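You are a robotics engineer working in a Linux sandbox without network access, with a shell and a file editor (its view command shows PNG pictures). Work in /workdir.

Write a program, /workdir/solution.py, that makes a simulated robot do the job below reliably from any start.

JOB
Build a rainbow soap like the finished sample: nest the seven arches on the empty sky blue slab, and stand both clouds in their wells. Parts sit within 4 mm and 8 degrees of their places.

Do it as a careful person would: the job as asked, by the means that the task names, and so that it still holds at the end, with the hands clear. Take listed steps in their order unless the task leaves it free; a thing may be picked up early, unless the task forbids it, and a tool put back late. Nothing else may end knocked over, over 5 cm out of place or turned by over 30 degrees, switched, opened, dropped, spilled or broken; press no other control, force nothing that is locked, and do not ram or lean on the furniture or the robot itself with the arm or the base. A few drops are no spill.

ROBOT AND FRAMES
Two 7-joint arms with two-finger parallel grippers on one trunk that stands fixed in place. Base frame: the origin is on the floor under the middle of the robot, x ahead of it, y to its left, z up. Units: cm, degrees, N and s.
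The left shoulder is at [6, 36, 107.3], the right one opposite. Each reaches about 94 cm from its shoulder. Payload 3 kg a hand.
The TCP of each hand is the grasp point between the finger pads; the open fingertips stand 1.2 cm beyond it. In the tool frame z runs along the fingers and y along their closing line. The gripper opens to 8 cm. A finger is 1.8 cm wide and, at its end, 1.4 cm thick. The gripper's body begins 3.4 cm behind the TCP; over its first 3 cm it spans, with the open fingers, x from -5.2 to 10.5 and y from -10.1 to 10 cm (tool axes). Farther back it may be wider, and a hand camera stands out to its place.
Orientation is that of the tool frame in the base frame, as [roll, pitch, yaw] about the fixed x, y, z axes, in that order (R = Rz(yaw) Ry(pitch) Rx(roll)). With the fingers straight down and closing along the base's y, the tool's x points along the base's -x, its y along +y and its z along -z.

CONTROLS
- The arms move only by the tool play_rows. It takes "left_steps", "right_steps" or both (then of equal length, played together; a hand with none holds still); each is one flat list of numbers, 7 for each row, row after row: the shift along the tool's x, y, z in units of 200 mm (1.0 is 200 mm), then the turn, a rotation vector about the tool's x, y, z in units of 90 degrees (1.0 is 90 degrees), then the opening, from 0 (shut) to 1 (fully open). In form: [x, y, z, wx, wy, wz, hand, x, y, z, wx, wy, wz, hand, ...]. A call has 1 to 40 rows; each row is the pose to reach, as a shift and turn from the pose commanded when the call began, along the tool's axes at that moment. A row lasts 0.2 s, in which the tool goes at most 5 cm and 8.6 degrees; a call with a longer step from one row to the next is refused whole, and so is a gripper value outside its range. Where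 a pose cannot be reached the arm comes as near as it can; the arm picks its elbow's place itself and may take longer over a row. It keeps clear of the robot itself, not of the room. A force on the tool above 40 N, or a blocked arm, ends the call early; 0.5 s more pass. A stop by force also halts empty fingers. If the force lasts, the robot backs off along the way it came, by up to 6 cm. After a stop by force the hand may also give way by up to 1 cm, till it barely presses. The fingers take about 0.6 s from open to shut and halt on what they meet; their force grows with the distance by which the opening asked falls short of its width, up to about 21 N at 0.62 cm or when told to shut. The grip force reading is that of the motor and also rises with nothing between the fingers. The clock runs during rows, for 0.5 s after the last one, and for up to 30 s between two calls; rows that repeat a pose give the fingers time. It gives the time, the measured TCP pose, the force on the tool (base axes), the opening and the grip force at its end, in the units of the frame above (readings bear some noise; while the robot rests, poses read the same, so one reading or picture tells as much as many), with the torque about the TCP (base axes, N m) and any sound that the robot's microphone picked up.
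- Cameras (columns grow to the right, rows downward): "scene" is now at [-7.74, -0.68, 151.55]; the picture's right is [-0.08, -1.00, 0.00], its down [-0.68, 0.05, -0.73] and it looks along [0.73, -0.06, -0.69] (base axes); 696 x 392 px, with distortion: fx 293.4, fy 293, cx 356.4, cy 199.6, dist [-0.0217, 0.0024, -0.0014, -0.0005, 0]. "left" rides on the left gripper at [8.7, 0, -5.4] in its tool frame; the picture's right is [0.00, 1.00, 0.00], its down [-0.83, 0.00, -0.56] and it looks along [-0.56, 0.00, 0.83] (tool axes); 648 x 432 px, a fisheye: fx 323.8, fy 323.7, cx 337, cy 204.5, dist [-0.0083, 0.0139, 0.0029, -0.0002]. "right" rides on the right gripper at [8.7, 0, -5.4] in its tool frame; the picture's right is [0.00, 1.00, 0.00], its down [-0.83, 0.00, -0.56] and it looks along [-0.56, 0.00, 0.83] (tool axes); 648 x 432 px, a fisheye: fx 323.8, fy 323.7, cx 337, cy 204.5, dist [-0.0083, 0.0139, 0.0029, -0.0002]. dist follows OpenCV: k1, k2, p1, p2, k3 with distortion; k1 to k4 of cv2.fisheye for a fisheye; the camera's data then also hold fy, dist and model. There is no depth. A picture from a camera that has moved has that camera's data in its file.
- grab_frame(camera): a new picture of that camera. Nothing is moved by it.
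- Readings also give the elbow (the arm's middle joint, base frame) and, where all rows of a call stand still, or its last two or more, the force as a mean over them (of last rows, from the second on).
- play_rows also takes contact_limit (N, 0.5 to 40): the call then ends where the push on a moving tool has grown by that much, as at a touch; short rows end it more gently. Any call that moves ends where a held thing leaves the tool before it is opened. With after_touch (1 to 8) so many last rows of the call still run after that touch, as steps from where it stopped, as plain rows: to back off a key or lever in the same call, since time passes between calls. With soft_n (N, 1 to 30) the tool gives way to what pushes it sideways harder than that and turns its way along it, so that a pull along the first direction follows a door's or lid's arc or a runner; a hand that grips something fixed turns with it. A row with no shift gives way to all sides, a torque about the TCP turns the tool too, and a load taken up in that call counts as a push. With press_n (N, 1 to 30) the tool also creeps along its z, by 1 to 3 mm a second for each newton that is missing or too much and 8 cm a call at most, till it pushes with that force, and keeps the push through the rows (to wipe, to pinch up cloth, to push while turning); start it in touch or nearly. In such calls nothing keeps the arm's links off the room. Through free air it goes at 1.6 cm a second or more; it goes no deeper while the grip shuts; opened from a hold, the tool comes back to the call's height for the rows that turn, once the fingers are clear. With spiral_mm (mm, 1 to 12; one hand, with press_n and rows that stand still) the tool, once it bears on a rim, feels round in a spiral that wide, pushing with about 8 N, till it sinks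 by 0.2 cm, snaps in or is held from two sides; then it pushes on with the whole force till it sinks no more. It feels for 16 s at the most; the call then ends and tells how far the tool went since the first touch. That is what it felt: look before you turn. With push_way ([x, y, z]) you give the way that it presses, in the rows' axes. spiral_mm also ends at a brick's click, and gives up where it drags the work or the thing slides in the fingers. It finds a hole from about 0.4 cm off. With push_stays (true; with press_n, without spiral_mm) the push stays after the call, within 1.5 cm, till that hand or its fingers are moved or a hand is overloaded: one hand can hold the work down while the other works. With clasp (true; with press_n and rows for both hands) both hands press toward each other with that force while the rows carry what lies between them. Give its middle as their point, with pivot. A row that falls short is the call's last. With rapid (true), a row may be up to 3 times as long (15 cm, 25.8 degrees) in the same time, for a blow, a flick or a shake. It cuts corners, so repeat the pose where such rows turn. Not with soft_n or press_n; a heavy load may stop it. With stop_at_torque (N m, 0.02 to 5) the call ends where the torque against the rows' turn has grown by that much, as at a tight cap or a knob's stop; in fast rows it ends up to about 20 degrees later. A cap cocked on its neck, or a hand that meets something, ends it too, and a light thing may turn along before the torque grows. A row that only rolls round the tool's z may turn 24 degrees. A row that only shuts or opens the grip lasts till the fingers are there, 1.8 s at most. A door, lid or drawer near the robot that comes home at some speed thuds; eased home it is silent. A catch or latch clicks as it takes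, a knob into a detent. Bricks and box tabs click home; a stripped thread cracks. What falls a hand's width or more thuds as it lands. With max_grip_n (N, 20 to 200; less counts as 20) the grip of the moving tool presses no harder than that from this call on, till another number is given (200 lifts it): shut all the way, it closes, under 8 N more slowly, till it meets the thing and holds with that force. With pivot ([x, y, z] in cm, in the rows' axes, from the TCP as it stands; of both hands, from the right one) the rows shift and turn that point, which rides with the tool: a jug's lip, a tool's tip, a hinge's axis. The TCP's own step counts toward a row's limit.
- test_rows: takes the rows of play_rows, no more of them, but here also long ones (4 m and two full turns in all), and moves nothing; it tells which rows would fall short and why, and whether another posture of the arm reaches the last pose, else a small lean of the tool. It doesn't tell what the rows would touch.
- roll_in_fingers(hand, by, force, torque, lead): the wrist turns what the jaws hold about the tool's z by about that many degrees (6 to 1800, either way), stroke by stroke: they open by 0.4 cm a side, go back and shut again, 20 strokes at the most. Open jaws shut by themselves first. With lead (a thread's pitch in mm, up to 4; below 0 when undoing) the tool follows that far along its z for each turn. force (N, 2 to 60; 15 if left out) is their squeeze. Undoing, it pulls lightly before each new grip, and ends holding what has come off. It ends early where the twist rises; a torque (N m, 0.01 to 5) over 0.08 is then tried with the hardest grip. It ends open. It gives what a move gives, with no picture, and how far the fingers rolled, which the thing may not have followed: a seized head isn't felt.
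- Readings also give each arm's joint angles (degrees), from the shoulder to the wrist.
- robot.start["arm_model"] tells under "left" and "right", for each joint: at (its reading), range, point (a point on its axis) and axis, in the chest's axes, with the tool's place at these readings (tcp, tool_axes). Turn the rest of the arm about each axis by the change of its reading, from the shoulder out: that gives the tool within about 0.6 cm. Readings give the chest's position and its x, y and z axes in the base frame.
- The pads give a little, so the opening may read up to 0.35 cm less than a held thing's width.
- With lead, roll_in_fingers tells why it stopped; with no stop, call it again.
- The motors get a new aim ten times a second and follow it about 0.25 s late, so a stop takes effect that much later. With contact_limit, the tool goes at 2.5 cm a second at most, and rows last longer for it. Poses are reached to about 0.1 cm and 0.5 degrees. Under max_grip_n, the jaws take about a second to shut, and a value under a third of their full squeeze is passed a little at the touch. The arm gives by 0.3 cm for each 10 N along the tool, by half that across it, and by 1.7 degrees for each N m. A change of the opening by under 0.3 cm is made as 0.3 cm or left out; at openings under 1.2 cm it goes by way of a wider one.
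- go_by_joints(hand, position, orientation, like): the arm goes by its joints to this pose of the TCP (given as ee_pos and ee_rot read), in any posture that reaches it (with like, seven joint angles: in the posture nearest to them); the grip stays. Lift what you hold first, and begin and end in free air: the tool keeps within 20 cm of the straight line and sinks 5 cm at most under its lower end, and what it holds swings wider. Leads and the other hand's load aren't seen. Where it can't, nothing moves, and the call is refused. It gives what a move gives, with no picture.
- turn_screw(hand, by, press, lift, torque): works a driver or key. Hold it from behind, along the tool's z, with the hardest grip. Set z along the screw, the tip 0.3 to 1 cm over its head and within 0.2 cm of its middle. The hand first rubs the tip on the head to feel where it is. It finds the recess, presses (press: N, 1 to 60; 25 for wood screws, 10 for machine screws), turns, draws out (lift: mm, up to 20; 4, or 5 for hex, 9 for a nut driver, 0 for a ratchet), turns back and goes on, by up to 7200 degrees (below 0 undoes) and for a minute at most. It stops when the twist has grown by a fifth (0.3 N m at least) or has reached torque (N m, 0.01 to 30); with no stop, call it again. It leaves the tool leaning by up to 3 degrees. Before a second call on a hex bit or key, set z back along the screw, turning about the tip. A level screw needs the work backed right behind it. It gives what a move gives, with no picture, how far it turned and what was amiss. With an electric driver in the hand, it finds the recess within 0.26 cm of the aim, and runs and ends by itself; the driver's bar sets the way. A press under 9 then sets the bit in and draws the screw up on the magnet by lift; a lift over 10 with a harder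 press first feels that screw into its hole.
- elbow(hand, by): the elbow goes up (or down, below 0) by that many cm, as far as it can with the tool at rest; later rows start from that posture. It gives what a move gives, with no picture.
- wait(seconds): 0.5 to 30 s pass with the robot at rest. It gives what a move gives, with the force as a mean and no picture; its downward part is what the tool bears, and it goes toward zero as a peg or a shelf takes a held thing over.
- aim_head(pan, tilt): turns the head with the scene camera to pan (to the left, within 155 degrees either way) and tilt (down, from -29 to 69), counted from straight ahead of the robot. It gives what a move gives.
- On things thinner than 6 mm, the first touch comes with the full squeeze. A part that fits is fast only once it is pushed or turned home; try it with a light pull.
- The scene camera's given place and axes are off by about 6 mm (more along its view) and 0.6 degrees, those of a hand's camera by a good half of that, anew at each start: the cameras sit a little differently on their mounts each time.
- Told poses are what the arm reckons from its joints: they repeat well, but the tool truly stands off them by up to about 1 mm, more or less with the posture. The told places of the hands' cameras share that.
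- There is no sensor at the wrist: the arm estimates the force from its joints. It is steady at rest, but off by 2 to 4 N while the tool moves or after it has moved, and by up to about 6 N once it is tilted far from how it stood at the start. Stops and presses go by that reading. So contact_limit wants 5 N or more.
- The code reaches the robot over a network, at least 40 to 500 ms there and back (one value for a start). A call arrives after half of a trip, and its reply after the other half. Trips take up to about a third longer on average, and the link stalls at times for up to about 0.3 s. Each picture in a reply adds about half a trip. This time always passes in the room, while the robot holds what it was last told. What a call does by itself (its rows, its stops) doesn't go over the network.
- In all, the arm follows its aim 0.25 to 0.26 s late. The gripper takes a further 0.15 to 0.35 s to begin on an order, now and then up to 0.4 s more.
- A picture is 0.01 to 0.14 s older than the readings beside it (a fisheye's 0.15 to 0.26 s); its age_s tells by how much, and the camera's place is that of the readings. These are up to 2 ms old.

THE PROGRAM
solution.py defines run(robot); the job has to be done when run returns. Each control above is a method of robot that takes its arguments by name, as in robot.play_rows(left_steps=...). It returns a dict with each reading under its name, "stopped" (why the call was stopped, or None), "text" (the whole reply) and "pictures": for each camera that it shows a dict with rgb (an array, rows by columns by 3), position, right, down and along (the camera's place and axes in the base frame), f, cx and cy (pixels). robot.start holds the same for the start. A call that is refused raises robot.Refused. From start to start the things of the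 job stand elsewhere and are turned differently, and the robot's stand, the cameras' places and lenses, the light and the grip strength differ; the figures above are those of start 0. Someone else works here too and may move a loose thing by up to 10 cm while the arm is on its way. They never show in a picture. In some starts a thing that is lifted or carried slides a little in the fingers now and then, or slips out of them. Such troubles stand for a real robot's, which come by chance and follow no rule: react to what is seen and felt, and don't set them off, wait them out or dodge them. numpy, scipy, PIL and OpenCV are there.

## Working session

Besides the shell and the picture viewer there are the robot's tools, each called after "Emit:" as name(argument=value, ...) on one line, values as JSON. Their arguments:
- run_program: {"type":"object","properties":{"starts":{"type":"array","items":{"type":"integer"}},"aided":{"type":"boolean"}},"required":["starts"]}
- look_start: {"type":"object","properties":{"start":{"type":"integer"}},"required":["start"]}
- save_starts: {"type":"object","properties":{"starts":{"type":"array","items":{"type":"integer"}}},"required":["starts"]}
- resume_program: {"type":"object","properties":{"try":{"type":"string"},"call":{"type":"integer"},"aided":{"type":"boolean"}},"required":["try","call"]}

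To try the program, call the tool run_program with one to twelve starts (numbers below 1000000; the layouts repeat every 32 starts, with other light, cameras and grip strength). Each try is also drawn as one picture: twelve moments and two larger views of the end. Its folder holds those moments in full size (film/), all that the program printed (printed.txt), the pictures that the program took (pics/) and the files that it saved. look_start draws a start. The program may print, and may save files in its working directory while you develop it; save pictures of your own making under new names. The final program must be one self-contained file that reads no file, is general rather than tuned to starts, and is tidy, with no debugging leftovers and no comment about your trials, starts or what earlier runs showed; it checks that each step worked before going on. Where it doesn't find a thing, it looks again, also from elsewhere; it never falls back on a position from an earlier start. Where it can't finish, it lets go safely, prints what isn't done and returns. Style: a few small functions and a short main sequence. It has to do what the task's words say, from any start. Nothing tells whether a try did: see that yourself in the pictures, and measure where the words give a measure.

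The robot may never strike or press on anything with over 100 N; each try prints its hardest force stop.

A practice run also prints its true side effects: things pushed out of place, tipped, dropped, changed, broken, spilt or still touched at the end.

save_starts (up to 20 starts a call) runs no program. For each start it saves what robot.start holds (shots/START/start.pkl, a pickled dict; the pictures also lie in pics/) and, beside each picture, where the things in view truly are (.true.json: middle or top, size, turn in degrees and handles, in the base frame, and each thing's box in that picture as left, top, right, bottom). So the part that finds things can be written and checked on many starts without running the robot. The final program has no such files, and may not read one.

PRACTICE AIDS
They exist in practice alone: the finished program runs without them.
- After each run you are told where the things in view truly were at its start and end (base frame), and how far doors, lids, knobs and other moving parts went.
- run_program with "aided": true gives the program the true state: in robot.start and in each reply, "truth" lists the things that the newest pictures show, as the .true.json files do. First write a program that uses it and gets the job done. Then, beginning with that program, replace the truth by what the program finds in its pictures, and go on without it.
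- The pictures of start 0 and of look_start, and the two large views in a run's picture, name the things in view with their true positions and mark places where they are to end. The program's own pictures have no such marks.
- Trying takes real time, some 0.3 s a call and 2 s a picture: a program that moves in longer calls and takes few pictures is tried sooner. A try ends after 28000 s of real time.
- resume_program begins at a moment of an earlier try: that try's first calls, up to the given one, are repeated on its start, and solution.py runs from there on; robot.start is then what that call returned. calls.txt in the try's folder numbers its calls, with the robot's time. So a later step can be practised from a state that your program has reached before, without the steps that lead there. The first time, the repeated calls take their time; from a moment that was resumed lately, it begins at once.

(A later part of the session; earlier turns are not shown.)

View /workdir/v/a.png

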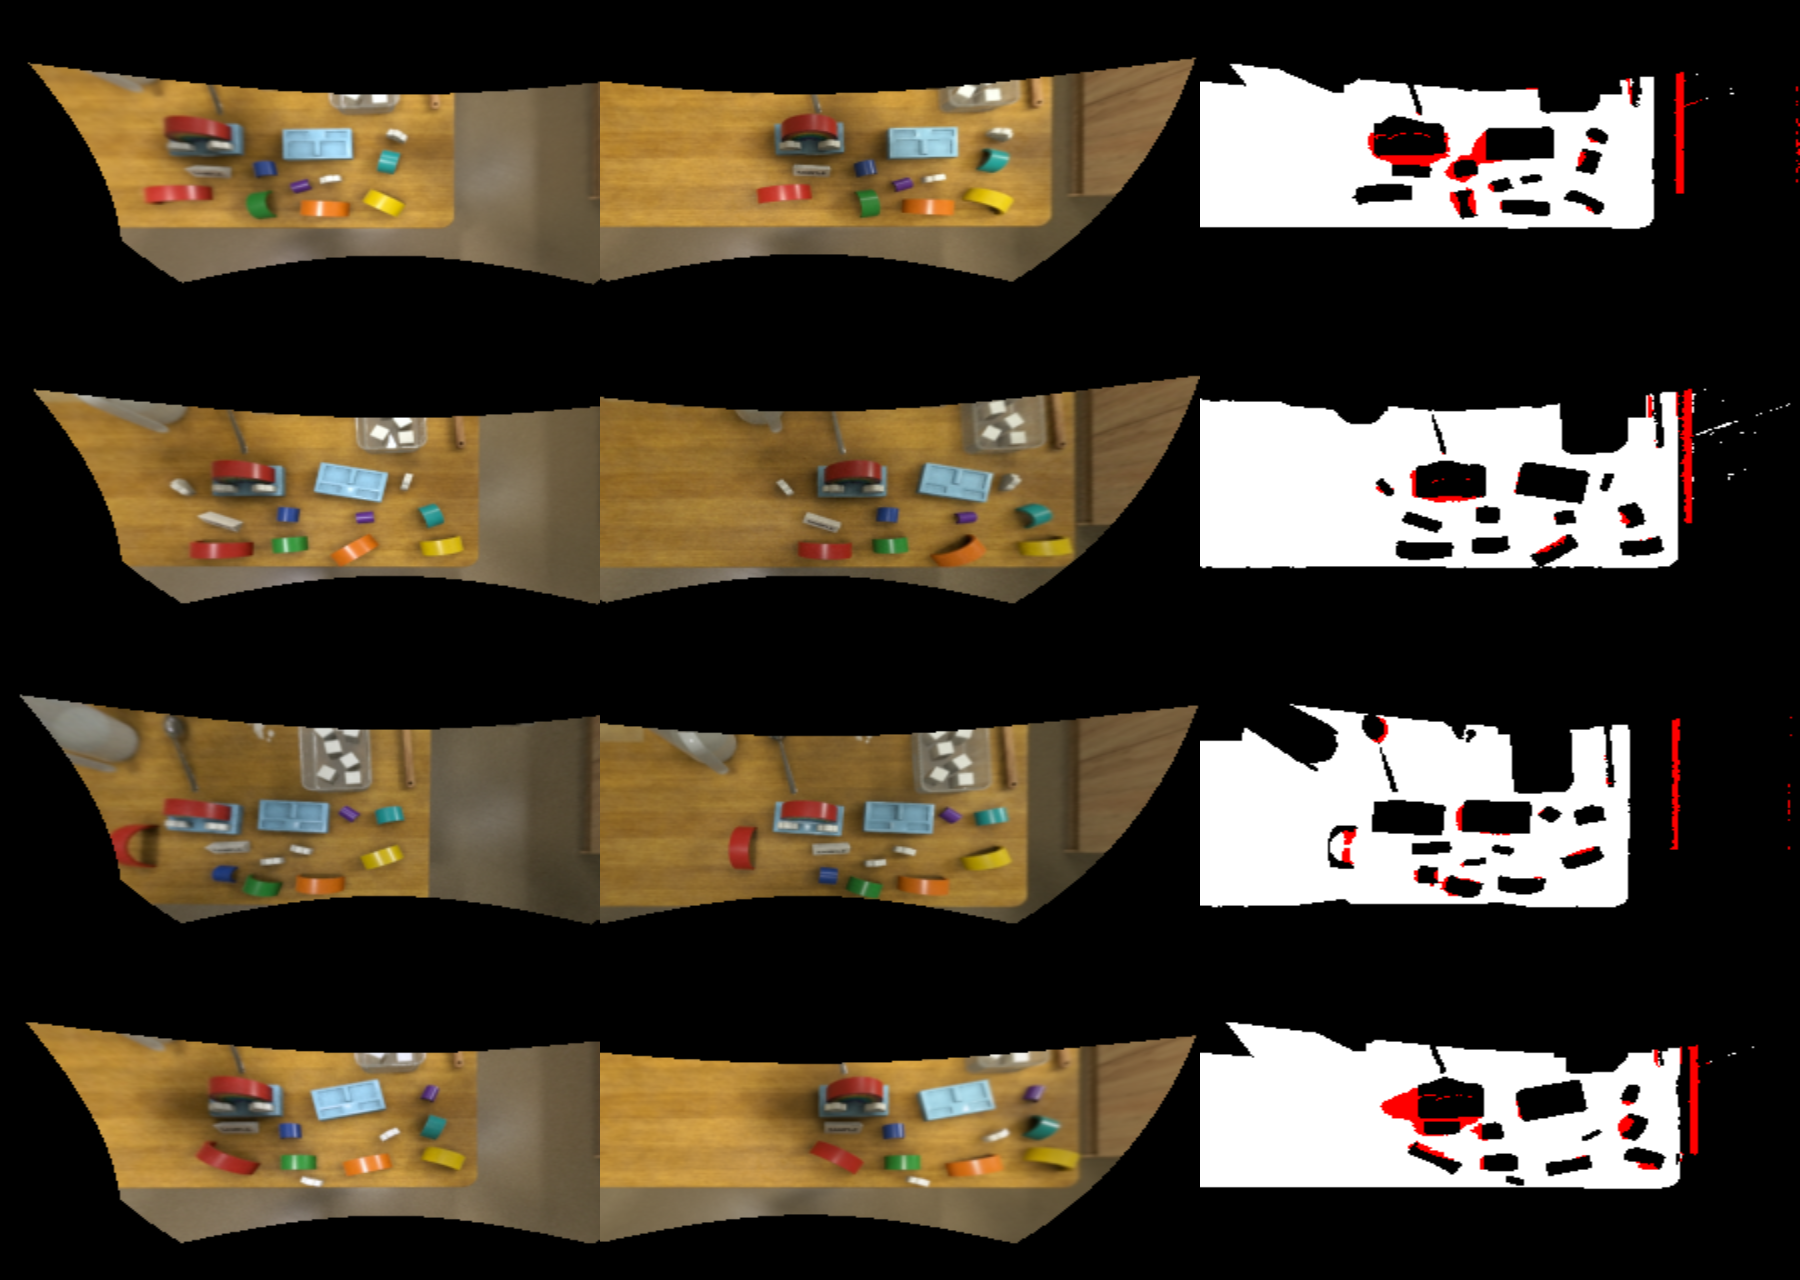

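```bash
cd /workdir && cat mk.sh && wc -l src/*.py && cat src/a_geometry.py
```

```text
#!/bin/bash
cd /workdir; cat src/*.py tail.py > solution.py; python3 -m pyflakes solution.py 2>/dev/null; python3 -c "import ast;ast.parse(open('solution.py').read())"
  260 src/a_geometry.py
  213 src/b_vision.py
   73 src/c_arm.py
  164 src/d_bench.py
  136 src/e_work.py
  846 total
"""Build the rainbow soap: nest seven arches on the empty slab, then stand two clouds in its wells.

Things are found by colour in the hand cameras and measured by fitting their outlines.
Lengths are in cm and angles in degrees. A pose is a 4 x 4 matrix. A thing's own frame has
its origin in the middle of its foot, x along its length, y along its depth and z up.
"""
from itertools import islice, product

import cv2
import numpy as np
from numpy.linalg import inv, norm
from scipy.ndimage import gaussian_filter, maximum_filter
from scipy.spatial.transform import Rotation

# The soap.
RADII = dict(purple=1.40, blue=2.06, teal=2.72, green=3.38, yellow=4.04, orange=4.70, red=5.36)
WALL, DEPTH = 0.6, 3.4                          # of every arch
CLOUD_LENGTH, CLOUD_DEPTH = 4.0, 1.4
SLAB_LENGTH, SLAB_DEPTH, RIM, FLOOR = 13.18, 7.16, 1.69, 1.39
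RECESS = (0.0, 1.19, 5.42, 1.74)                   # middle and half size on the slab's top
WELLS = ((-3.7, -2.17, 2.04, 0.74), (3.7, -2.17, 2.04, 0.74))

# Ranges of hue and saturation, once the table top is balanced to WOOD.
WOOD = np.array([1.0, 0.76, 0.35])
COLOURS = dict(red=(-15, 14, 0.3, 1), orange=(14, 31, 0.4, 1), yellow=(45, 70, 0.45, 1),
               green=(85, 145, 0.25, 1), teal=(148, 183, 0.35, 1), blue=(210, 245, 0.3, 1),
               purple=(248, 325, 0.2, 1), sky=(70, 212, 0, 0.6), white=(-30, 150, 0, 0.47),
               wooden=(28, 50, 0.5, 0.85), wood=(32, 44, 0.55, 0.85))

# The robot.
TIP = 1.2                                       # fingertips beyond the TCP
OPEN = 8.0
SPARE, LET_GO = 1.2, 0.8                        # opening beyond a part's width, to take it and to leave it
TOUCH = 8                                       # N
BITE = 0.55                                     # how far the fingertips reach over an arch's wall
PAD = (0.966, 0.913, -0.44, 0.96)                # half width, thickness, top and tip of a finger pad
ARM_LENGTH, WRIST_BACK, WRIST_ASIDE, WRIST_ROLL = 71.9, 20.7, 8.8, 158
X, Y, Z = np.eye(3)


# ---------------------------------------------------------------- poses

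def frame(shift=(0, 0, 0), turn=(0, 0, 0)):
    """The pose with this position and rotation vector."""
    pose = np.eye(4)
    pose[:3, :3] = cv2.Rodrigues(np.radians(np.asarray(turn, float)))[0]
    pose[:3, 3] = shift
    return pose


def apply(pose, points):
    return points @ pose[:3, :3].T + pose[:3, 3]


def offset(start, end):
    """Shift and rotation vector from one pose to another, in the axes of the first."""
    step = inv(start) @ end
    return np.r_[step[:3, 3], Rotation.from_matrix(step[:3, :3]).as_rotvec(degrees=True)]


def nudged(pose, step, axes=np.eye(3)):
    """The pose shifted and turned about its own origin, along the given axes."""
    result = frame(turn=axes @ step[3:]) @ pose
    result[:3, 3] = pose[:3, 3] + axes @ step[:3]
    return result


def raised(pose, height):
    return frame(height * Z) @ pose


def pointing_down(position, yaw, lean=0):
    """A tool pose whose camera looks towards yaw; the fingers lean that way too."""
    return frame(position, yaw * Z) @ frame(turn=(180 - lean) * Y)


FACINGS = (frame(), frame(turn=180 * Z))


# ---------------------------------------------------------------- shapes

class Shape:
    """A solid: its signed distance, points on its surface and the edges to look for.

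    An edge sample holds five vectors: its point, its direction, a direction into the solid
    and the normals of its two faces. With no second normal it is the border of a dark face.
    """

    def __init__(self, distance, points, edges=np.zeros((0, 5, 3))):
        self.distance, self.points, self.edges = distance, points, edges
        self.middle = (points.min(0) + points.max(0)) / 2
        self.radius = norm(points - self.middle, axis=1).max()

    def joined(self, other, pose):
        """This shape with another one standing on it."""
        back = inv(pose)
        return Shape(lambda p: np.minimum(self.distance(p), other.distance(apply(back, p))),
                     np.vstack([self.points, apply(pose, other.points)]), self.edges)


def between(start, end, spacing=0.35):
    """Evenly spaced points from start up to, but without, end."""
    return np.linspace(start, end, int(norm(np.subtract(end, start)) / spacing) + 1, endpoint=False)


def arc(x, z, radius, start, end):
    angles = np.radians(np.linspace(start, end, int(abs(end - start) / 6) + 1))
    return np.c_[x + radius * np.cos(angles), z + radius * np.sin(angles)]


def prism(profile, depth):
    """The solid whose counter-clockwise (x, z) profile is drawn out along y."""
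    profile = np.asarray(profile, float)
    cell, low = 0.025, profile.min(0) - 4
    size = ((profile.max(0) + 4 - low) / cell).astype(int)
    inside = cv2.fillPoly(np.zeros(size[::-1], np.uint8), [np.int32(np.round((profile - low) / cell))], 1)
    field = cell * (cv2.distanceTransform(1 - inside, cv2.DIST_L2, 5) - cv2.distanceTransform(inside, cv2.DIST_L2, 5))

    def distance(points):
        index = np.clip((points[..., ::2] - low) / cell + 0.5, 0, size - 1).astype(int)
        return np.maximum(field[index[..., 1], index[..., 0]], np.abs(points[..., 1]) - depth / 2)

    ring = np.insert(np.vstack([between(a, b) for a, b in zip(profile, np.roll(profile, -1, 0))]), 1, 0, axis=1)
    chords = np.roll(ring, -1, 0) - ring
    along = chords / norm(chords, axis=1, keepdims=True)
    normal, across = np.cross(Y, along), np.tile(Y, (len(ring), 1))
    before = np.roll(normal, 1, 0)
    edges = [np.stack([ring + chords / 2 + side * depth / 2 * Y, along, -normal - side * Y, normal, side * across], 1)
             for side in (-1, 1)]
    edges += [np.stack([ring + y * Y, across, -normal - before, normal, before], 1)
              for y in np.linspace(0.15 - depth / 2, depth / 2 - 0.15, int(depth / 0.3))]
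    edges = np.vstack(edges)
    return Shape(distance, edges[:, 0], edges)


def dark_border(start, end, inward, normal, spacing=0.35):
    points = between(start, end, spacing)[1:]
    along = np.subtract(end, start) / norm(np.subtract(end, start))
    return np.array([[point, along, inward, normal, np.zeros(3)] for point in points])


def box_distance(points, boxes):
    """Distance to the nearest of some boxes, each given by its low and high corner."""
    points = points[..., None, :]
    return np.maximum(boxes[:, 0] - points, points - boxes[:, 1]).max(-1).min(-1)


def block(length, depth, height):
    return prism([(-length / 2, 0), (length / 2, 0), (length / 2, height), (-length / 2, height)], depth)


def arch_shape(radius):
    return prism(np.vstack([arc(0, 0, radius, 0, 180), arc(0, 0, radius - WALL, 180, 0)]), DEPTH)


def cloud_shape():
    lobes = [arc(1.15, 1.1, 0.85, 0, 90), arc(0, 1.55, 1.1, 22, 158), arc(-1.15, 1.1, 0.85, 90, 180)]
    return prism(np.vstack([[(-CLOUD_LENGTH / 2, 0), (CLOUD_LENGTH / 2, 0)], *lobes]), CLOUD_DEPTH)


def slab_shape():
    solid = block(SLAB_LENGTH, SLAB_DEPTH, RIM)
    holes = np.array([[(x - a, y - b, FLOOR), (x + a, y + b, RIM + 9)] for x, y, a, b in (RECESS, *WELLS)])
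    walls = []
    for (x0, y0, _), (x1, y1, _) in holes:
        for z, inward in ((RIM, -Z), (FLOOR, Z)):
            walls += [dark_border((x0, y0, z), (x1, y0, z), inward, Y), dark_border((x0, y1, z), (x1, y1, z), inward, -Y),
                      dark_border((x0, y0, z), (x0, y1, z), inward, X), dark_border((x1, y0, z), (x1, y1, z), inward, -X)]
    walls = np.vstack(walls)
    walls = walls[np.abs(walls[:, 0, 0]) > 1.2]           # the core breaks the walls in the middle
    return Shape(lambda p: np.maximum(solid.distance(p), -box_distance(p, holes)), solid.points,
                 np.vstack([solid.edges, walls]))


def soap_shape(parts):
    """The slab with these parts in their seats."""
    shape = slab_shape()
    for part in [part for part in parts if part.radius][-1:]:
        shape = shape.joined(prism(arc(0, 0, part.radius, 0, 180), DEPTH), part.seat)
    for part in [part for part in parts if not part.radius]:
        shape = shape.joined(part.shape, part.seat)
    return shape


def hand_shape(opening, with_camera=True):
    """Fingers, body, side box and camera in the tool frame."""
    y = opening / 2
    finger = np.array([[(-0.9, y, -0.7), (0.9, y + 1.4, TIP)], [(-1, y + 0.8, -1.4), (1, y + 2.0, -0.6)],
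                       [(-1.1, y + 0.8, -3.4), (1.1, y + 2.7, -1.3)]])
    boxes = np.vstack([finger, np.sort(finger * (1, -1, 1), axis=1),
                       [[(-2.1, -10.3, -5), (2.1, 10.3, -3.4)], [(-2.9, -10.3, -12), (2.9, 10.3, -5)],
                        [(-5.3, -2, -9), (-2, 2, -4.4)], [(7.2, -1.8, -9), (10.8, 1.8, -4.8)]]])
    boxes = boxes if with_camera else boxes[:-1]
    return Shape(lambda p: box_distance(p, boxes), np.array([corner for box in boxes for corner in product(*box.T)]))


def pads_shape(opening):
    """The borders of the black finger pads, as the hand's own camera sees them."""
    (x, thick, top, tip), edges = PAD, []
    for side in (-1, 1):
        near, far = side * (opening / 2 + 0.2), side * (opening / 2 + thick)
        edges += [dark_border((x, near, tip), (x, far, tip), -Z, X, 0.08),
                  dark_border((-x, near, top), (-x, far, top), X, -Z, 0.08),
                  dark_border((x, far, tip), (x, far, top), -side * Y, X, 0.15),
                  dark_border((x, far, top), (-x, far, top), -side * Y, -Z, 0.15)]
    edges = np.vstack(edges)
    return Shape(lambda p: np.ones(p.shape[:-1]), edges[:, 0], edges)


class Thing:
    def __init__(self, name, colour, shape, pose=None):
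        self.name, self.colour, self.shape, self.pose = name, colour, shape, pose

    def at(self, pose):
        return Thing(self.name, self.colour, self.shape, pose)

    def points(self):
        return apply(self.pose, self.shape.points)

    def gap(self, others):
        """How near the other things come; below zero they reach into this one."""
        back = inv(self.pose)
        return min([self.shape.distance(apply(back @ other.pose, other.shape.points)).min() for other in others] + [4])

    def clear_of(self, others):
        """Whether this thing's middle lies beside the others, not on or in them."""
        return all(other.shape.distance(apply(inv(other.pose), self.pose[:3, 3] + 0.5 * Z)) > 0.3 for other in others)

    def hides(self, points, eye, margin):
        """Which of the points lie behind this thing, or within margin of that, as seen from eye."""
        back, middle, radius = inv(self.pose), self.shape.middle, self.shape.radius + 0.3
        points, eye = apply(back, points), apply(back, eye)
        length = norm(eye - points, axis=1)
        rays = (eye - points) / length[:, None]
        nearest = ((middle - points) * rays).sum(1)
        close = norm(points + nearest[:, None] * rays - middle, axis=1) < radius
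        way = np.clip(nearest[close, None] + np.arange(-radius, radius, 0.3), 0.1, length[close, None])
        hidden = np.zeros(len(points), bool)
        hidden[close] = self.shape.distance(points[close, None] + way[..., None] * rays[close, None]).min(1) < margin
        return hidden


class Part(Thing):
    """An arch (with its radius) or a cloud, and its seat on the slab."""

    def __init__(self, colour, hole):
        self.radius, self.hole, self.placed = RADII.get(colour), hole, False
        self.seat = frame((*hole[:2], FLOOR))
        if self.radius:
            super().__init__(colour + " arch", colour, arch_shape(self.radius))
            self.width, self.foot = DEPTH, np.array([self.radius, DEPTH / 2])
        else:
            super().__init__("cloud", colour, cloud_shape())
            self.width, self.foot = CLOUD_LENGTH, np.array([CLOUD_LENGTH, CLOUD_DEPTH]) / 2

    def grasp(self, lean):
        """The tool's pose on the part: on an arch's two faces, or on a cloud's two ends."""
        if self.radius:
            return pointing_down((0, 0, 0), 0, lean) @ frame(-(self.radius - BITE + TIP) * Z)
        return pointing_down(0.9 * Z, 90, lean) @ frame(-1.1 * Z)
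```

```bash
cd /workdir && cat src/b_vision.py
```

```text
# ---------------------------------------------------------------- seeing

CELL = 0.4
GRID = np.stack(np.meshgrid(np.arange(35, 115, CELL), np.arange(-60, 60, CELL), 0, indexing="ij"), -1)[:, :, 0]
ON_TABLE = (2, 2, 0, 0, 0, 30)                  # how freely a fit may shift and turn a thing


class View:
    """One picture of a hand camera, with the tool pose and the opening at which it was taken."""

    def __init__(self, arm, picture):
        self.arm, self.lens, self.tool, self.opening = arm, picture, arm.pose, arm.width
        self.rgb = cv2.GaussianBlur(np.float32(picture["rgb"]) / 255, (0, 0), 0.8)
        self.hand = Thing("hand", None, hand_shape(self.opening, with_camera=False), self.tool)

    def camera(self):
        return self.tool @ self.arm.mount

    def project(self, points, camera=None):
        local = apply(inv(self.camera() if camera is None else camera), points)
        aside = norm(local[..., :2], axis=-1, keepdims=True) + 1e-9
        angle = np.arctan2(aside, local[..., 2:])
        bent = angle * np.polyval([*self.lens["dist"][3::-1], 1], angle ** 2)
        return local[..., :2] / aside * bent * (self.lens["f"], self.lens["fy"]) + (self.lens["cx"], self.lens["cy"])

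    def shows(self, pixels, margin=4):
        height, width = self.rgb.shape[:2]
        in_circle = norm(pixels - (self.lens["cx"], self.lens["cy"]), axis=-1) < 1.02 * self.lens["f"]
        return in_circle & ((pixels > margin) & (pixels < (width - margin, height - margin))).all(-1)

    def masked(self, pixels):
        """Which of the pixels lie level with the fingers, or beyond them."""
        return pixels[..., 1] > self.project(np.array([1, 0, TIP]), self.arm.mount)[1]

    def read(self, pixels):
        """The colours at a table of pixels."""
        return cv2.remap(self.rgb, np.float32(pixels), None, cv2.INTER_LINEAR, borderMode=cv2.BORDER_REPLICATE)

    def sees(self, points, others=()):
        """Which of the points lie in the picture and clear of the hand and the other things."""
        seen = self.shows(self.project(points))
        for other in (self.hand, *others):
            seen[seen] = ~other.hides(points[seen], self.camera()[:3, 3], 0.12)
        return seen

    def has_colour(self, colour, pixels):
        balanced = self.read(pixels) * np.float32(self.arm.balance)
        hue, saturation, _ = cv2.split(cv2.cvtColor(balanced, cv2.COLOR_RGB2HSV))
        low, high, palest, deepest = COLOURS[colour]
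        found = ((hue - low) % 360 <= high - low) & (saturation >= palest) & (saturation <= deepest)
        return found | (saturation < 0.08) if colour == "white" else found


class Outline:
    """The edges of a thing that a view should show, each paired with the edge found near it."""

    def __init__(self, view, thing, others, reach):
        self.view, edges = view, thing.shape.edges
        eye = view.camera()[:3, 3]
        sight = apply(inv(thing.pose), eye) - edges[:, 0]
        facing = np.einsum("nij,nj->ni", edges[:, 3:], sight) / norm(sight, axis=1, keepdims=True)
        edges = edges[np.where(edges[:, 4].any(1), facing.prod(1) < 0, facing[:, 0] > 0.2)]
        edges = edges[~thing.hides(apply(thing.pose, edges[:, 0]), eye, -0.06)]
        self.whole = len(edges)
        if thing.colour:
            edges = edges[view.sees(apply(thing.pose, edges[:, 0]), others)]
        self.count, self.points, self.sure = len(edges), edges[:, 0], np.zeros(0, bool)
        self.normals = self.targets = np.zeros((0, 2))
        self.reach = max(2.5, round(reach * view.lens["f"] / norm(sight, axis=1).mean()))
        if self.count:
            self.search(thing, edges)

    def search(self, thing, edges):
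        """Look along each edge's normal for a step in colour, best one from the thing's own."""
        pixels, ahead, inner = (self.view.project(apply(thing.pose, edges[:, 0] + step))
                                for step in (0, 0.02 * edges[:, 1], 0.02 * edges[:, 2]))
        normals = (ahead - pixels)[:, ::-1] * (1, -1)
        normals *= np.sign(((pixels - inner) * normals).sum(1, keepdims=True))
        normals /= norm(normals, axis=1, keepdims=True) + 1e-9
        way = np.arange(-self.reach - 2.5, self.reach + 2.6, 0.5)
        probes = pixels[:, None] + way[:, None] * normals[:, None]
        colours, dark = self.view.read(probes), ~edges[:, 4].any(1, keepdims=True)
        change = colours[:, 2:] - colours[:, :-2]
        strength = np.where(dark, change.sum(2) / 3 ** 0.5, norm(change, axis=2))
        own = self.view.has_colour(thing.colour or "white", probes)
        sure = dark | (maximum_filter(own, (1, 5))[:, :-10] & maximum_filter(~own, (1, 5))[:, 10:])
        peaks = (strength[:, 4:-4] >= strength[:, 3:-5]) & (strength[:, 4:-4] > strength[:, 5:-3])
        score = peaks * strength[:, 4:-4] * np.exp(-0.5 * (way[5:-5] / self.reach) ** 2) * np.where(sure, 1, 0.2)
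        best, rows = score.argmax(1), np.arange(len(edges))
        before, peak, after = (strength[rows, best + k] for k in (3, 4, 5))
        where = way[best + 5] + 0.25 * (after - before) / np.maximum(2 * peak - before - after, 1e-6)
        found = score[rows, best] > 0.01
        self.points, self.normals, self.sure = self.points[found], normals[found], sure[rows, best][found]
        self.targets = (pixels + where[:, None] * normals)[found]

    def misfit(self, pose, camera=None):
        """How far the edges, with the thing at this pose, stand outside those found; 3 is the reach."""
        pixels = self.view.project(apply(pose, self.points), camera)
        return ((pixels - self.targets) * self.normals).sum(1) * 3 / self.reach


def solve(misfit, prior, freedom):
    """Robust least squares for a small step; freedom is the spread allowed about the prior."""
    freedom = np.asarray(freedom, float)
    free, step = np.flatnonzero(freedom), np.zeros(len(freedom))
    errors, stiffness = misfit(step), freedom[free] ** -2
    slopes = np.array([misfit(0.01 * unit) - errors for unit in np.eye(len(step))[free]]).T / 0.01
    for _ in range(5):
        weighted = slopes.T / (1 + (errors + slopes @ step[free]) ** 2)
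        step[free] = np.linalg.solve(weighted @ slopes + np.diag(stiffness), stiffness * prior[free] - weighted @ errors)
    return step


def fit(thing, views, others=(), freedom=ON_TABLE, reaches=(0.8, 0.4, 0.2, 0.1, 0), axes=np.eye(3)):
    """Fit the thing's outline to the views. Gives the share of its edges that agree, and the pose."""
    pose, total = thing.pose, np.zeros(6)
    for reach in reaches:
        outlines = [Outline(view, thing.at(pose), others, reach) for view in views]
        step = solve(lambda s: np.hstack([line.misfit(nudged(pose, s, axes)) for line in outlines]), -total, freedom)
        pose, total = nudged(pose, step, axes), total + step
    agreeing = sum((line.sure & (np.abs(line.misfit(pose)) < 1.8)).sum() for line in outlines)
    return agreeing / max(sum(line.count for line in outlines), 0.3 * outlines[0].whole), pose


def best_of(fits):
    return max(fits, key=lambda result: result[0], default=(0, None))


def find_pads(views):
    """A first camera mount: the shift that puts the pads' borders on steps from dark to light."""
    arm, shifts, score = views[0].arm, np.array(list(product(np.arange(-1, 1.01, 0.1), repeat=3))), 0
    for view in views:
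        edges = pads_shape(view.opening).edges
        pixels = (view.project(edges[:, 0] + depth * edges[:, 2] - shifts[:, None], arm.mount) for depth in (-0.15, 0.15))
        outer, inner = (view.read(at).mean(2) + 0.05 for at in pixels)
        score += np.clip(np.log(outer / inner), -0.3, 0.3).mean(1)
    arm.mount = frame(shifts[score.argmax()]) @ arm.mount


def calibrate(views, slab=None, others=()):
    """Refine an arm's camera mount from its finger pads and, if given, from the slab."""
    arm, total = views[0].arm, np.zeros(12)
    freedom = (0.3,) * 3 + (0.1,) * 3 + ((1, 1, 1, 0, 0, 5) if slab else (0,) * 6)
    for reach in (0.2, 0.1, 0, 0):
        pads = [Outline(view, Thing("pads", None, pads_shape(view.opening), view.tool), [], reach) for view in views]
        slabs = [Outline(view, slab, others, 2 * reach) for view in views if slab]

        def misfit(step):
            mount = nudged(arm.mount, step[:6])
            return np.hstack([line.misfit(np.eye(4), mount) for line in pads]
                             + [line.misfit(nudged(slab.pose, step[6:]), line.view.tool @ mount) for line in slabs])

        step = solve(misfit, -total, freedom)
        arm.mount, total = nudged(arm.mount, step[:6]), total + step
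        if slab:
            slab.pose = nudged(slab.pose, step[6:])


def balance_white(view):
    """Set the arm's colour gains so that the table top comes out as WOOD."""
    pixels = view.project(GRID + (view.tool[2, 3] - 30) * Z)
    wooden = view.read(pixels)[view.has_colour("wooden", pixels) & view.shows(pixels)] + 0.01
    if len(wooden):
        view.arm.balance = WOOD / np.median(wooden / wooden[:, :1], 0)


def colour_map(view, colour, height):
    """Where the view shows this colour on the level GRID at that height, and where it shows anything."""
    pixels = view.project(GRID + height * Z)
    shown = view.shows(pixels) & ~view.masked(pixels)
    return view.has_colour(colour, pixels) & shown, shown


def find_level(views):
    """The height at which two views agree best on where the soap's colours lie."""
    def agreement(height):
        maps = np.array([[colour_map(view, colour, height)[0] for colour in (*RADII, "sky")] for view in views])
        return (maps.all(0).sum((1, 2)) / (maps.any(0).sum((1, 2)) + 1)).sum()

    rough = max(np.arange(55, 96, 2), key=agreement)
    return max(rough + np.arange(-1.5, 2, 0.5), key=agreement)


def seeds(thing, views, level):
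    """Spots on the table that show a patch of the thing's colour and size, the likeliest first."""
    found, shown = np.sum([colour_map(view, thing.colour, level + thing.shape.middle[2]) for view in views], 0)
    share, size = found / np.maximum(shown, 1), 0.4 * thing.shape.radius / CELL
    blobs = gaussian_filter(share, size) - gaussian_filter(share, 2 * size)
    peaks = (blobs == maximum_filter(blobs, 2 * size)) & (blobs > 0.06)
    return GRID[peaks][np.argsort(-blobs[peaks])] + level * Z


def candidates(thing, views, others, level, freedom=ON_TABLE):
    """Fits of the thing, standing at that level, wherever its colour shows and the others are not."""
    spots = [spot for spot in seeds(thing, views, level) if thing.at(frame(spot)).clear_of(others)]
    for spot in spots[:3 if thing.colour != "white" else 10]:
        near = sorted(views, key=lambda view: norm(view.camera()[:3, 3] - spot) + 99 * ~view.sees(spot[None] + Z)[0])[:2]
        starts = [thing.at(frame(spot, yaw * Z)) for yaw in range(0, 180, 30)]
        _, pose = best_of(fit(start, near, others, freedom, (1.5, 0.8, 0.4)) for start in starts)
        quality, pose = fit(thing.at(pose), near, others, freedom)
        if thing.at(pose).gap(others) > -0.5:
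            yield quality, pose


def colour_share(thing, views):
    """How much of the thing's own colour the views show along the rim of a slab at its pose."""
    rim = apply(thing.pose, np.array([(x, y, RIM) for x, y in product((-6, 6), np.arange(-3, 3.1, 0.5))]
                                     + [(x, y, RIM) for x, y in product(np.arange(-6, 6.1, 0.5), (-3.2, 3.2))]))
    found = [view.has_colour(thing.colour, view.project(rim)[None])[0][view.sees(rim, [thing.at(raised(thing.pose, -0.3))])]
             for view in views]
    return np.hstack(found).sum() / max(len(np.hstack(found)), 20)
```

```bash
cd /workdir && cat src/c_arm.py src/d_bench.py
```

```text
# ---------------------------------------------------------------- moving

class Trouble(Exception):
    """A step did not work out."""


class Arm:
    def __init__(self, robot, side):
        self.robot, self.side, self.sign = robot, side, 1 if side == "left" else -1
        self.shoulder = np.add(robot.start["chest position"], (6, 36 * self.sign, 0))
        self.load = self.held = None                # the part in the fingers, and its pose in the tool frame
        self.read(robot.start)
        self.aim, self.opening, self.balance = self.pose, OPEN, np.ones(3)
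        self.rest = pointing_down(self.shoulder + (38, 4 * self.sign, 2), 0)
        picture = robot.start["pictures"][side]
        axes = Rotation.from_matrix(np.transpose([picture[key] for key in ("right", "down", "along")]))
        self.mount = inv(self.pose) @ frame(picture["position"], axes.as_rotvec(degrees=True))
        self.first_view = View(self, picture)

    def read(self, reply):
        turn = Rotation.from_euler("xyz", reply[self.side + "_ee_rot"], degrees=True)
        self.pose = frame(reply[self.side + "_ee_pos"], turn.as_rotvec(degrees=True))
        self.width = reply[self.side + "_gripper_width"]
        if self.load:
            self.load.pose = self.pose @ self.held

    def look(self):
        return View(self, self.robot.grab_frame(camera=self.side)["pictures"][self.side])

    def heading(self, pose):
        """The tool's yaw, counted on from the middle of the wrist's range, and that middle."""
        x, y, _ = pose[:3, 3] - self.shoulder
        middle = np.degrees(np.arctan2(y, x)) - 45 * self.sign
        return middle + (np.degrees(np.arctan2(-pose[0, 1], pose[1, 1])) - middle + 180) % 360 - 180, middle

    def slack(self, pose):
        """By how much the pose lies within reach."""
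        wrist = pose[:3, 3] - WRIST_BACK * pose[:3, 2] - self.shoulder
        along = wrist @ pose[:3, 2]
        stretch = np.hypot(along, np.sqrt(wrist @ wrist - along ** 2) - WRIST_ASIDE)
        return min(ARM_LENGTH - stretch, (WRIST_ROLL - abs(np.subtract(*self.heading(pose)))) / 5)

    def line(self, start, end, step):
        """Poses along a straight line, turning the way that keeps the wrist within its range."""
        first, last = self.heading(start)[0], self.heading(end)[0]
        lean = frame(turn=-first * Z) @ start
        tilt = offset(lean, frame(turn=-last * Z) @ end)[3:]
        count = int(max(norm(end[:3, 3] - start[:3, 3]) / step, (abs(last - first) + norm(tilt)) / 8)) + 1
        for share in np.arange(1, count + 1) / count:
            pose = frame(turn=(first + share * (last - first)) * Z) @ lean @ frame(turn=share * tilt)
            pose[:3, 3] = start[:3, 3] + share * (end[:3, 3] - start[:3, 3])
            yield pose

    def play(self, poses, **options):
        """Play one row for each pose. Tells whether the tool got to the last one."""
        rows = [np.r_[offset(self.aim, pose) / (20, 20, 20, 90, 90, 90), self.opening / OPEN] for pose in poses]
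        reply = self.robot.play_rows(**{self.side + "_steps": np.ravel(rows).tolist()}, max_grip_n=20, **options)
        self.read(reply)
        error = offset(poses[-1], self.pose)
        arrived = not reply["stopped"] and norm(error[:3]) < 0.6 and norm(error[3:]) < 3
        self.aim = poses[-1] if arrived else self.pose
        return arrived

    def move(self, *waypoints, step=4, **options):
        poses = [pose for ends in zip((self.aim, *waypoints), waypoints) for pose in self.line(*ends, step)]
        poses += poses[-1:] * 2
        return all(self.play(poses[first:first + 20], **options) for first in range(0, len(poses), 20))

    def grip(self, opening):
        self.opening = opening
        self.play([self.aim] * 2)


# ---------------------------------------------------------------- the table and what is on it

SURVEYS = ((64, -18, 2, -15), (50, -30, -6, -20), (72, -10, -8, 0), (60, 0, -6, -10))  # from the shoulder; lean
GOOD = 0.42                                     # the least share of agreeing edges in a true fit
CLUTTER_HEIGHT = 4.8                            # taken for anything on the table that is not soap
LEANS = (0, -8, 8, -15, 15, -22, 22, -30, 30, -38, 38)


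class Bench:
    def __init__(self, robot):
        self.arms = [Arm(robot, side) for side in ("right", "left")]
        self.parts = [Part(colour, RECESS) for colour in RADII] + [Part("white", well) for well in WELLS]
        self.slab = Thing("slab", "sky", slab_shape())
        self.sample = Thing("sample", "sky", soap_shape(self.parts))
        self.table = self.clutter = self.room = None

    def things(self):
        return [self.sample, self.slab, *(part for part in self.parts[::-1] if not part.placed)]

    def others(self, *these):
        return [thing for thing in self.things() if thing.pose is not None and thing not in these]

    def missing(self):
        return [thing for thing in self.things() if thing.pose is None]

    def mark(self, part, placed):
        part.placed = placed
        self.slab.shape = soap_shape([part for part in self.parts if part.placed])

    # -- moving about

    def above(self, arm, tool):
        """The tool pose, raised if need be so that hand and load pass over everything."""
        lowest = tool[2, 3] - TIP - 0.5
        if arm.load:
            lowest = min(lowest, apply(tool @ arm.held, arm.load.shape.points)[:, 2].min())
        return raised(tool, max(0, self.table + FLOOR + RADII["red"] + 0.9 - lowest)) if self.table else tool

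    def travel(self, arm, goal):
        """Go over to above the goal, once the other arm is out of the way."""
        for other in self.arms:
            if other is not arm and norm(offset(other.aim, other.rest)[:3]) > 1:
                other.move(self.above(other, other.aim), other.rest)
        if not arm.move(self.above(arm, arm.aim), self.above(arm, goal)):
            raise Trouble(f"the {arm.side} hand did not get there")

    # -- finding things

    def survey(self):
        """Look down on the table, from more and more places, until nothing is missing."""
        views, slab_lost = [], self.slab.pose is None
        for ahead, aside, up, lean in SURVEYS:
            for arm in self.arms:
                arm.move(self.above(arm, arm.aim), pointing_down(arm.shoulder + (ahead, aside * arm.sign, up), 0, lean))
            views += [arm.look() for arm in self.arms]
            if self.table is None:
                self.get_bearings(views)
            for thing in self.missing():
                self.search(thing, views)
            if not self.missing():
                break
        self.map_clutter(views)
        if slab_lost and self.slab.pose is not None:
            self.inspect_slab()

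    def get_bearings(self, views):
        for view in views:
            balance_white(view)
            find_pads([view, view.arm.first_view])
            calibrate([view, view.arm.first_view])
        self.table = find_level(views) - 1.2
        views += [arm.first_view for arm in self.arms]

    def search(self, thing, views):
        others = self.others()
        if thing is self.sample:
            red = self.parts[len(RADII) - 1]
            arches = candidates(red, views, others, self.table + FLOOR, (2, 2, 1, 0, 0, 30))
            poses = [(quality, pose @ facing @ inv(red.seat)) for (quality, pose), facing in product(arches, FACINGS)]
            fits = [(quality * colour_share(thing.at(pose), views), pose) for quality, pose in poses]
        else:
            fits = candidates(thing, views, others, self.table, (2, 2, 1, 0, 0, 30) if thing is self.slab else ON_TABLE)
        quality, pose = best_of(fits)
        log("search", thing, quality, pose)
        if quality > GOOD:
            thing.pose = pose
            self.table = pose[2, 3] if thing is self.slab else self.table

    def map_clutter(self, views):
        """Note where the table is covered by other things than soap, or is not seen at all."""
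        bare = np.any([colour_map(view, "wood", self.table)[0] for view in views], 0)
        for thing in self.others():
            flat = (thing.points()[:, :2] - GRID[0, 0, :2]) / CELL
            cover = cv2.fillConvexPoly(np.zeros(bare.shape, np.uint8), cv2.convexHull(np.int32(flat[:, ::-1] + 0.5)), 1)
            bare |= maximum_filter(cover, 5) > 0
        covered = cv2.morphologyEx(np.uint8(~bare), cv2.MORPH_OPEN, np.ones((4, 4)))
        self.room = CELL * cv2.distanceTransform(1 - covered, cv2.DIST_L2, 5)
        self.clutter = GRID[::2, ::2][covered[::2, ::2] > 0] + (self.table + CLUTTER_HEIGHT) * Z

    def inspect_slab(self):
        """Look at the slab from near by: which way it faces, how high the table is, how the camera sits."""
        middle, self.slab.pose, guess = self.slab.pose[:3, 3], None, self.slab.pose
        arm, views = min(self.arms, key=lambda arm: norm(arm.shoulder - middle)), []
        way = (middle - arm.shoulder)[:2]
        spot = np.r_[middle[:2] - way / norm(way) * max(2, norm(way) - 77), self.table + 13]
        for turn in (-75, 0, 75):
            self.travel(arm, pointing_down(spot, np.degrees(np.arctan2(*way[::-1])) + turn))
            views.append(arm.look())
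        quality, pose = best_of(fit(self.slab.at(guess @ facing), views, self.others(), (2, 2, 1, 0, 0, 30))
                                for facing in FACINGS)
        log("inspect", self.slab, quality, pose)
        if quality < GOOD:
            raise Trouble("the slab is not where it was")
        self.slab.pose = pose
        calibrate(views, self.slab, self.others(self.slab))
        self.table = self.slab.pose[2, 3]
        for thing in self.others():
            thing.pose[2, 3] = thing.pose[2, 3] if thing is arm.load else self.table

    def locate(self, thing, view):
        """Measure a thing anew in a view from near by."""
        start = raised(thing.pose, self.table - thing.pose[2, 3])
        quality, pose = fit(thing.at(start), [view], self.others(thing), (2, 2, 0.01, 0, 0, 30))
        log("locate", thing, quality, pose, view)
        thing.pose = pose if quality > GOOD else None
        if thing.pose is None:
            raise Trouble(f"the {thing.name} is not where it was")

    # -- planning

    def risk(self, arm, tool, opening, *ignored):
        """How near the hand comes to the end of its reach or to things; infinite if it is too near."""
        if arm.slack(tool) < 0.6:
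            return np.inf
        hand = Thing("hand", None, hand_shape(opening), tool)
        gap = min(hand.gap(self.others(*ignored)), hand.points()[:, 2].min() - self.table + 0.2)
        near = self.clutter[norm(self.clutter - tool[:3, 3], axis=1) < 14]
        clutter = hand.shape.distance(apply(inv(tool), near)).min(initial=1)
        return np.inf if gap < 0.1 else 3 * max(0, 0.6 - gap) + max(0, 0.3 - clutter) + 0.5 / arm.slack(tool)

    def routes(self, part, start, goal):
        """The ways to take the part from start to goal in one grip: (risk, arm, grasp, goal), the best first."""
        found = []
        for arm, lean in product(self.arms, LEANS):
            grasp = part.grasp(lean)
            taking, facing = min((self.risk(arm, start @ facing @ grasp, part.width + SPARE, part), k)
                                 for k, facing in enumerate(FACINGS))
            if taking < np.inf:
                leaving, turn = min((self.risk(arm, goal @ facing @ grasp, part.width + LET_GO, part), k)
                                    for k, facing in enumerate(FACINGS))
                found.append((taking + leaving + abs(lean) / 40, arm, FACINGS[facing] @ grasp, FACINGS[turn] @ FACINGS[facing]))
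        return sorted((route for route in found if route[0] < np.inf), key=lambda route: route[0])

    def free_spots(self, part, avoid=()):
        """Poses on bare table with room around the part, those that both arms reach easily first."""
        spots = GRID[::5, ::5][self.room[::5, ::5] > part.foot[0] + 1.5] + self.table * Z
        far = np.max([norm(spots - arm.shoulder, axis=1) for arm in self.arms], 0)
        others = [*self.others(part), *avoid]
        for spot, yaw in product(spots[np.argsort(np.maximum(far, 70) + 0.3 * norm(spots - part.pose[:3, 3], axis=1))],
                                 (90, 0, 45, 135)):
            if part.at(frame(spot)).clear_of(others) and part.at(frame(spot, yaw * Z)).gap(others) > 2.4:
                yield frame(spot, yaw * Z)
```

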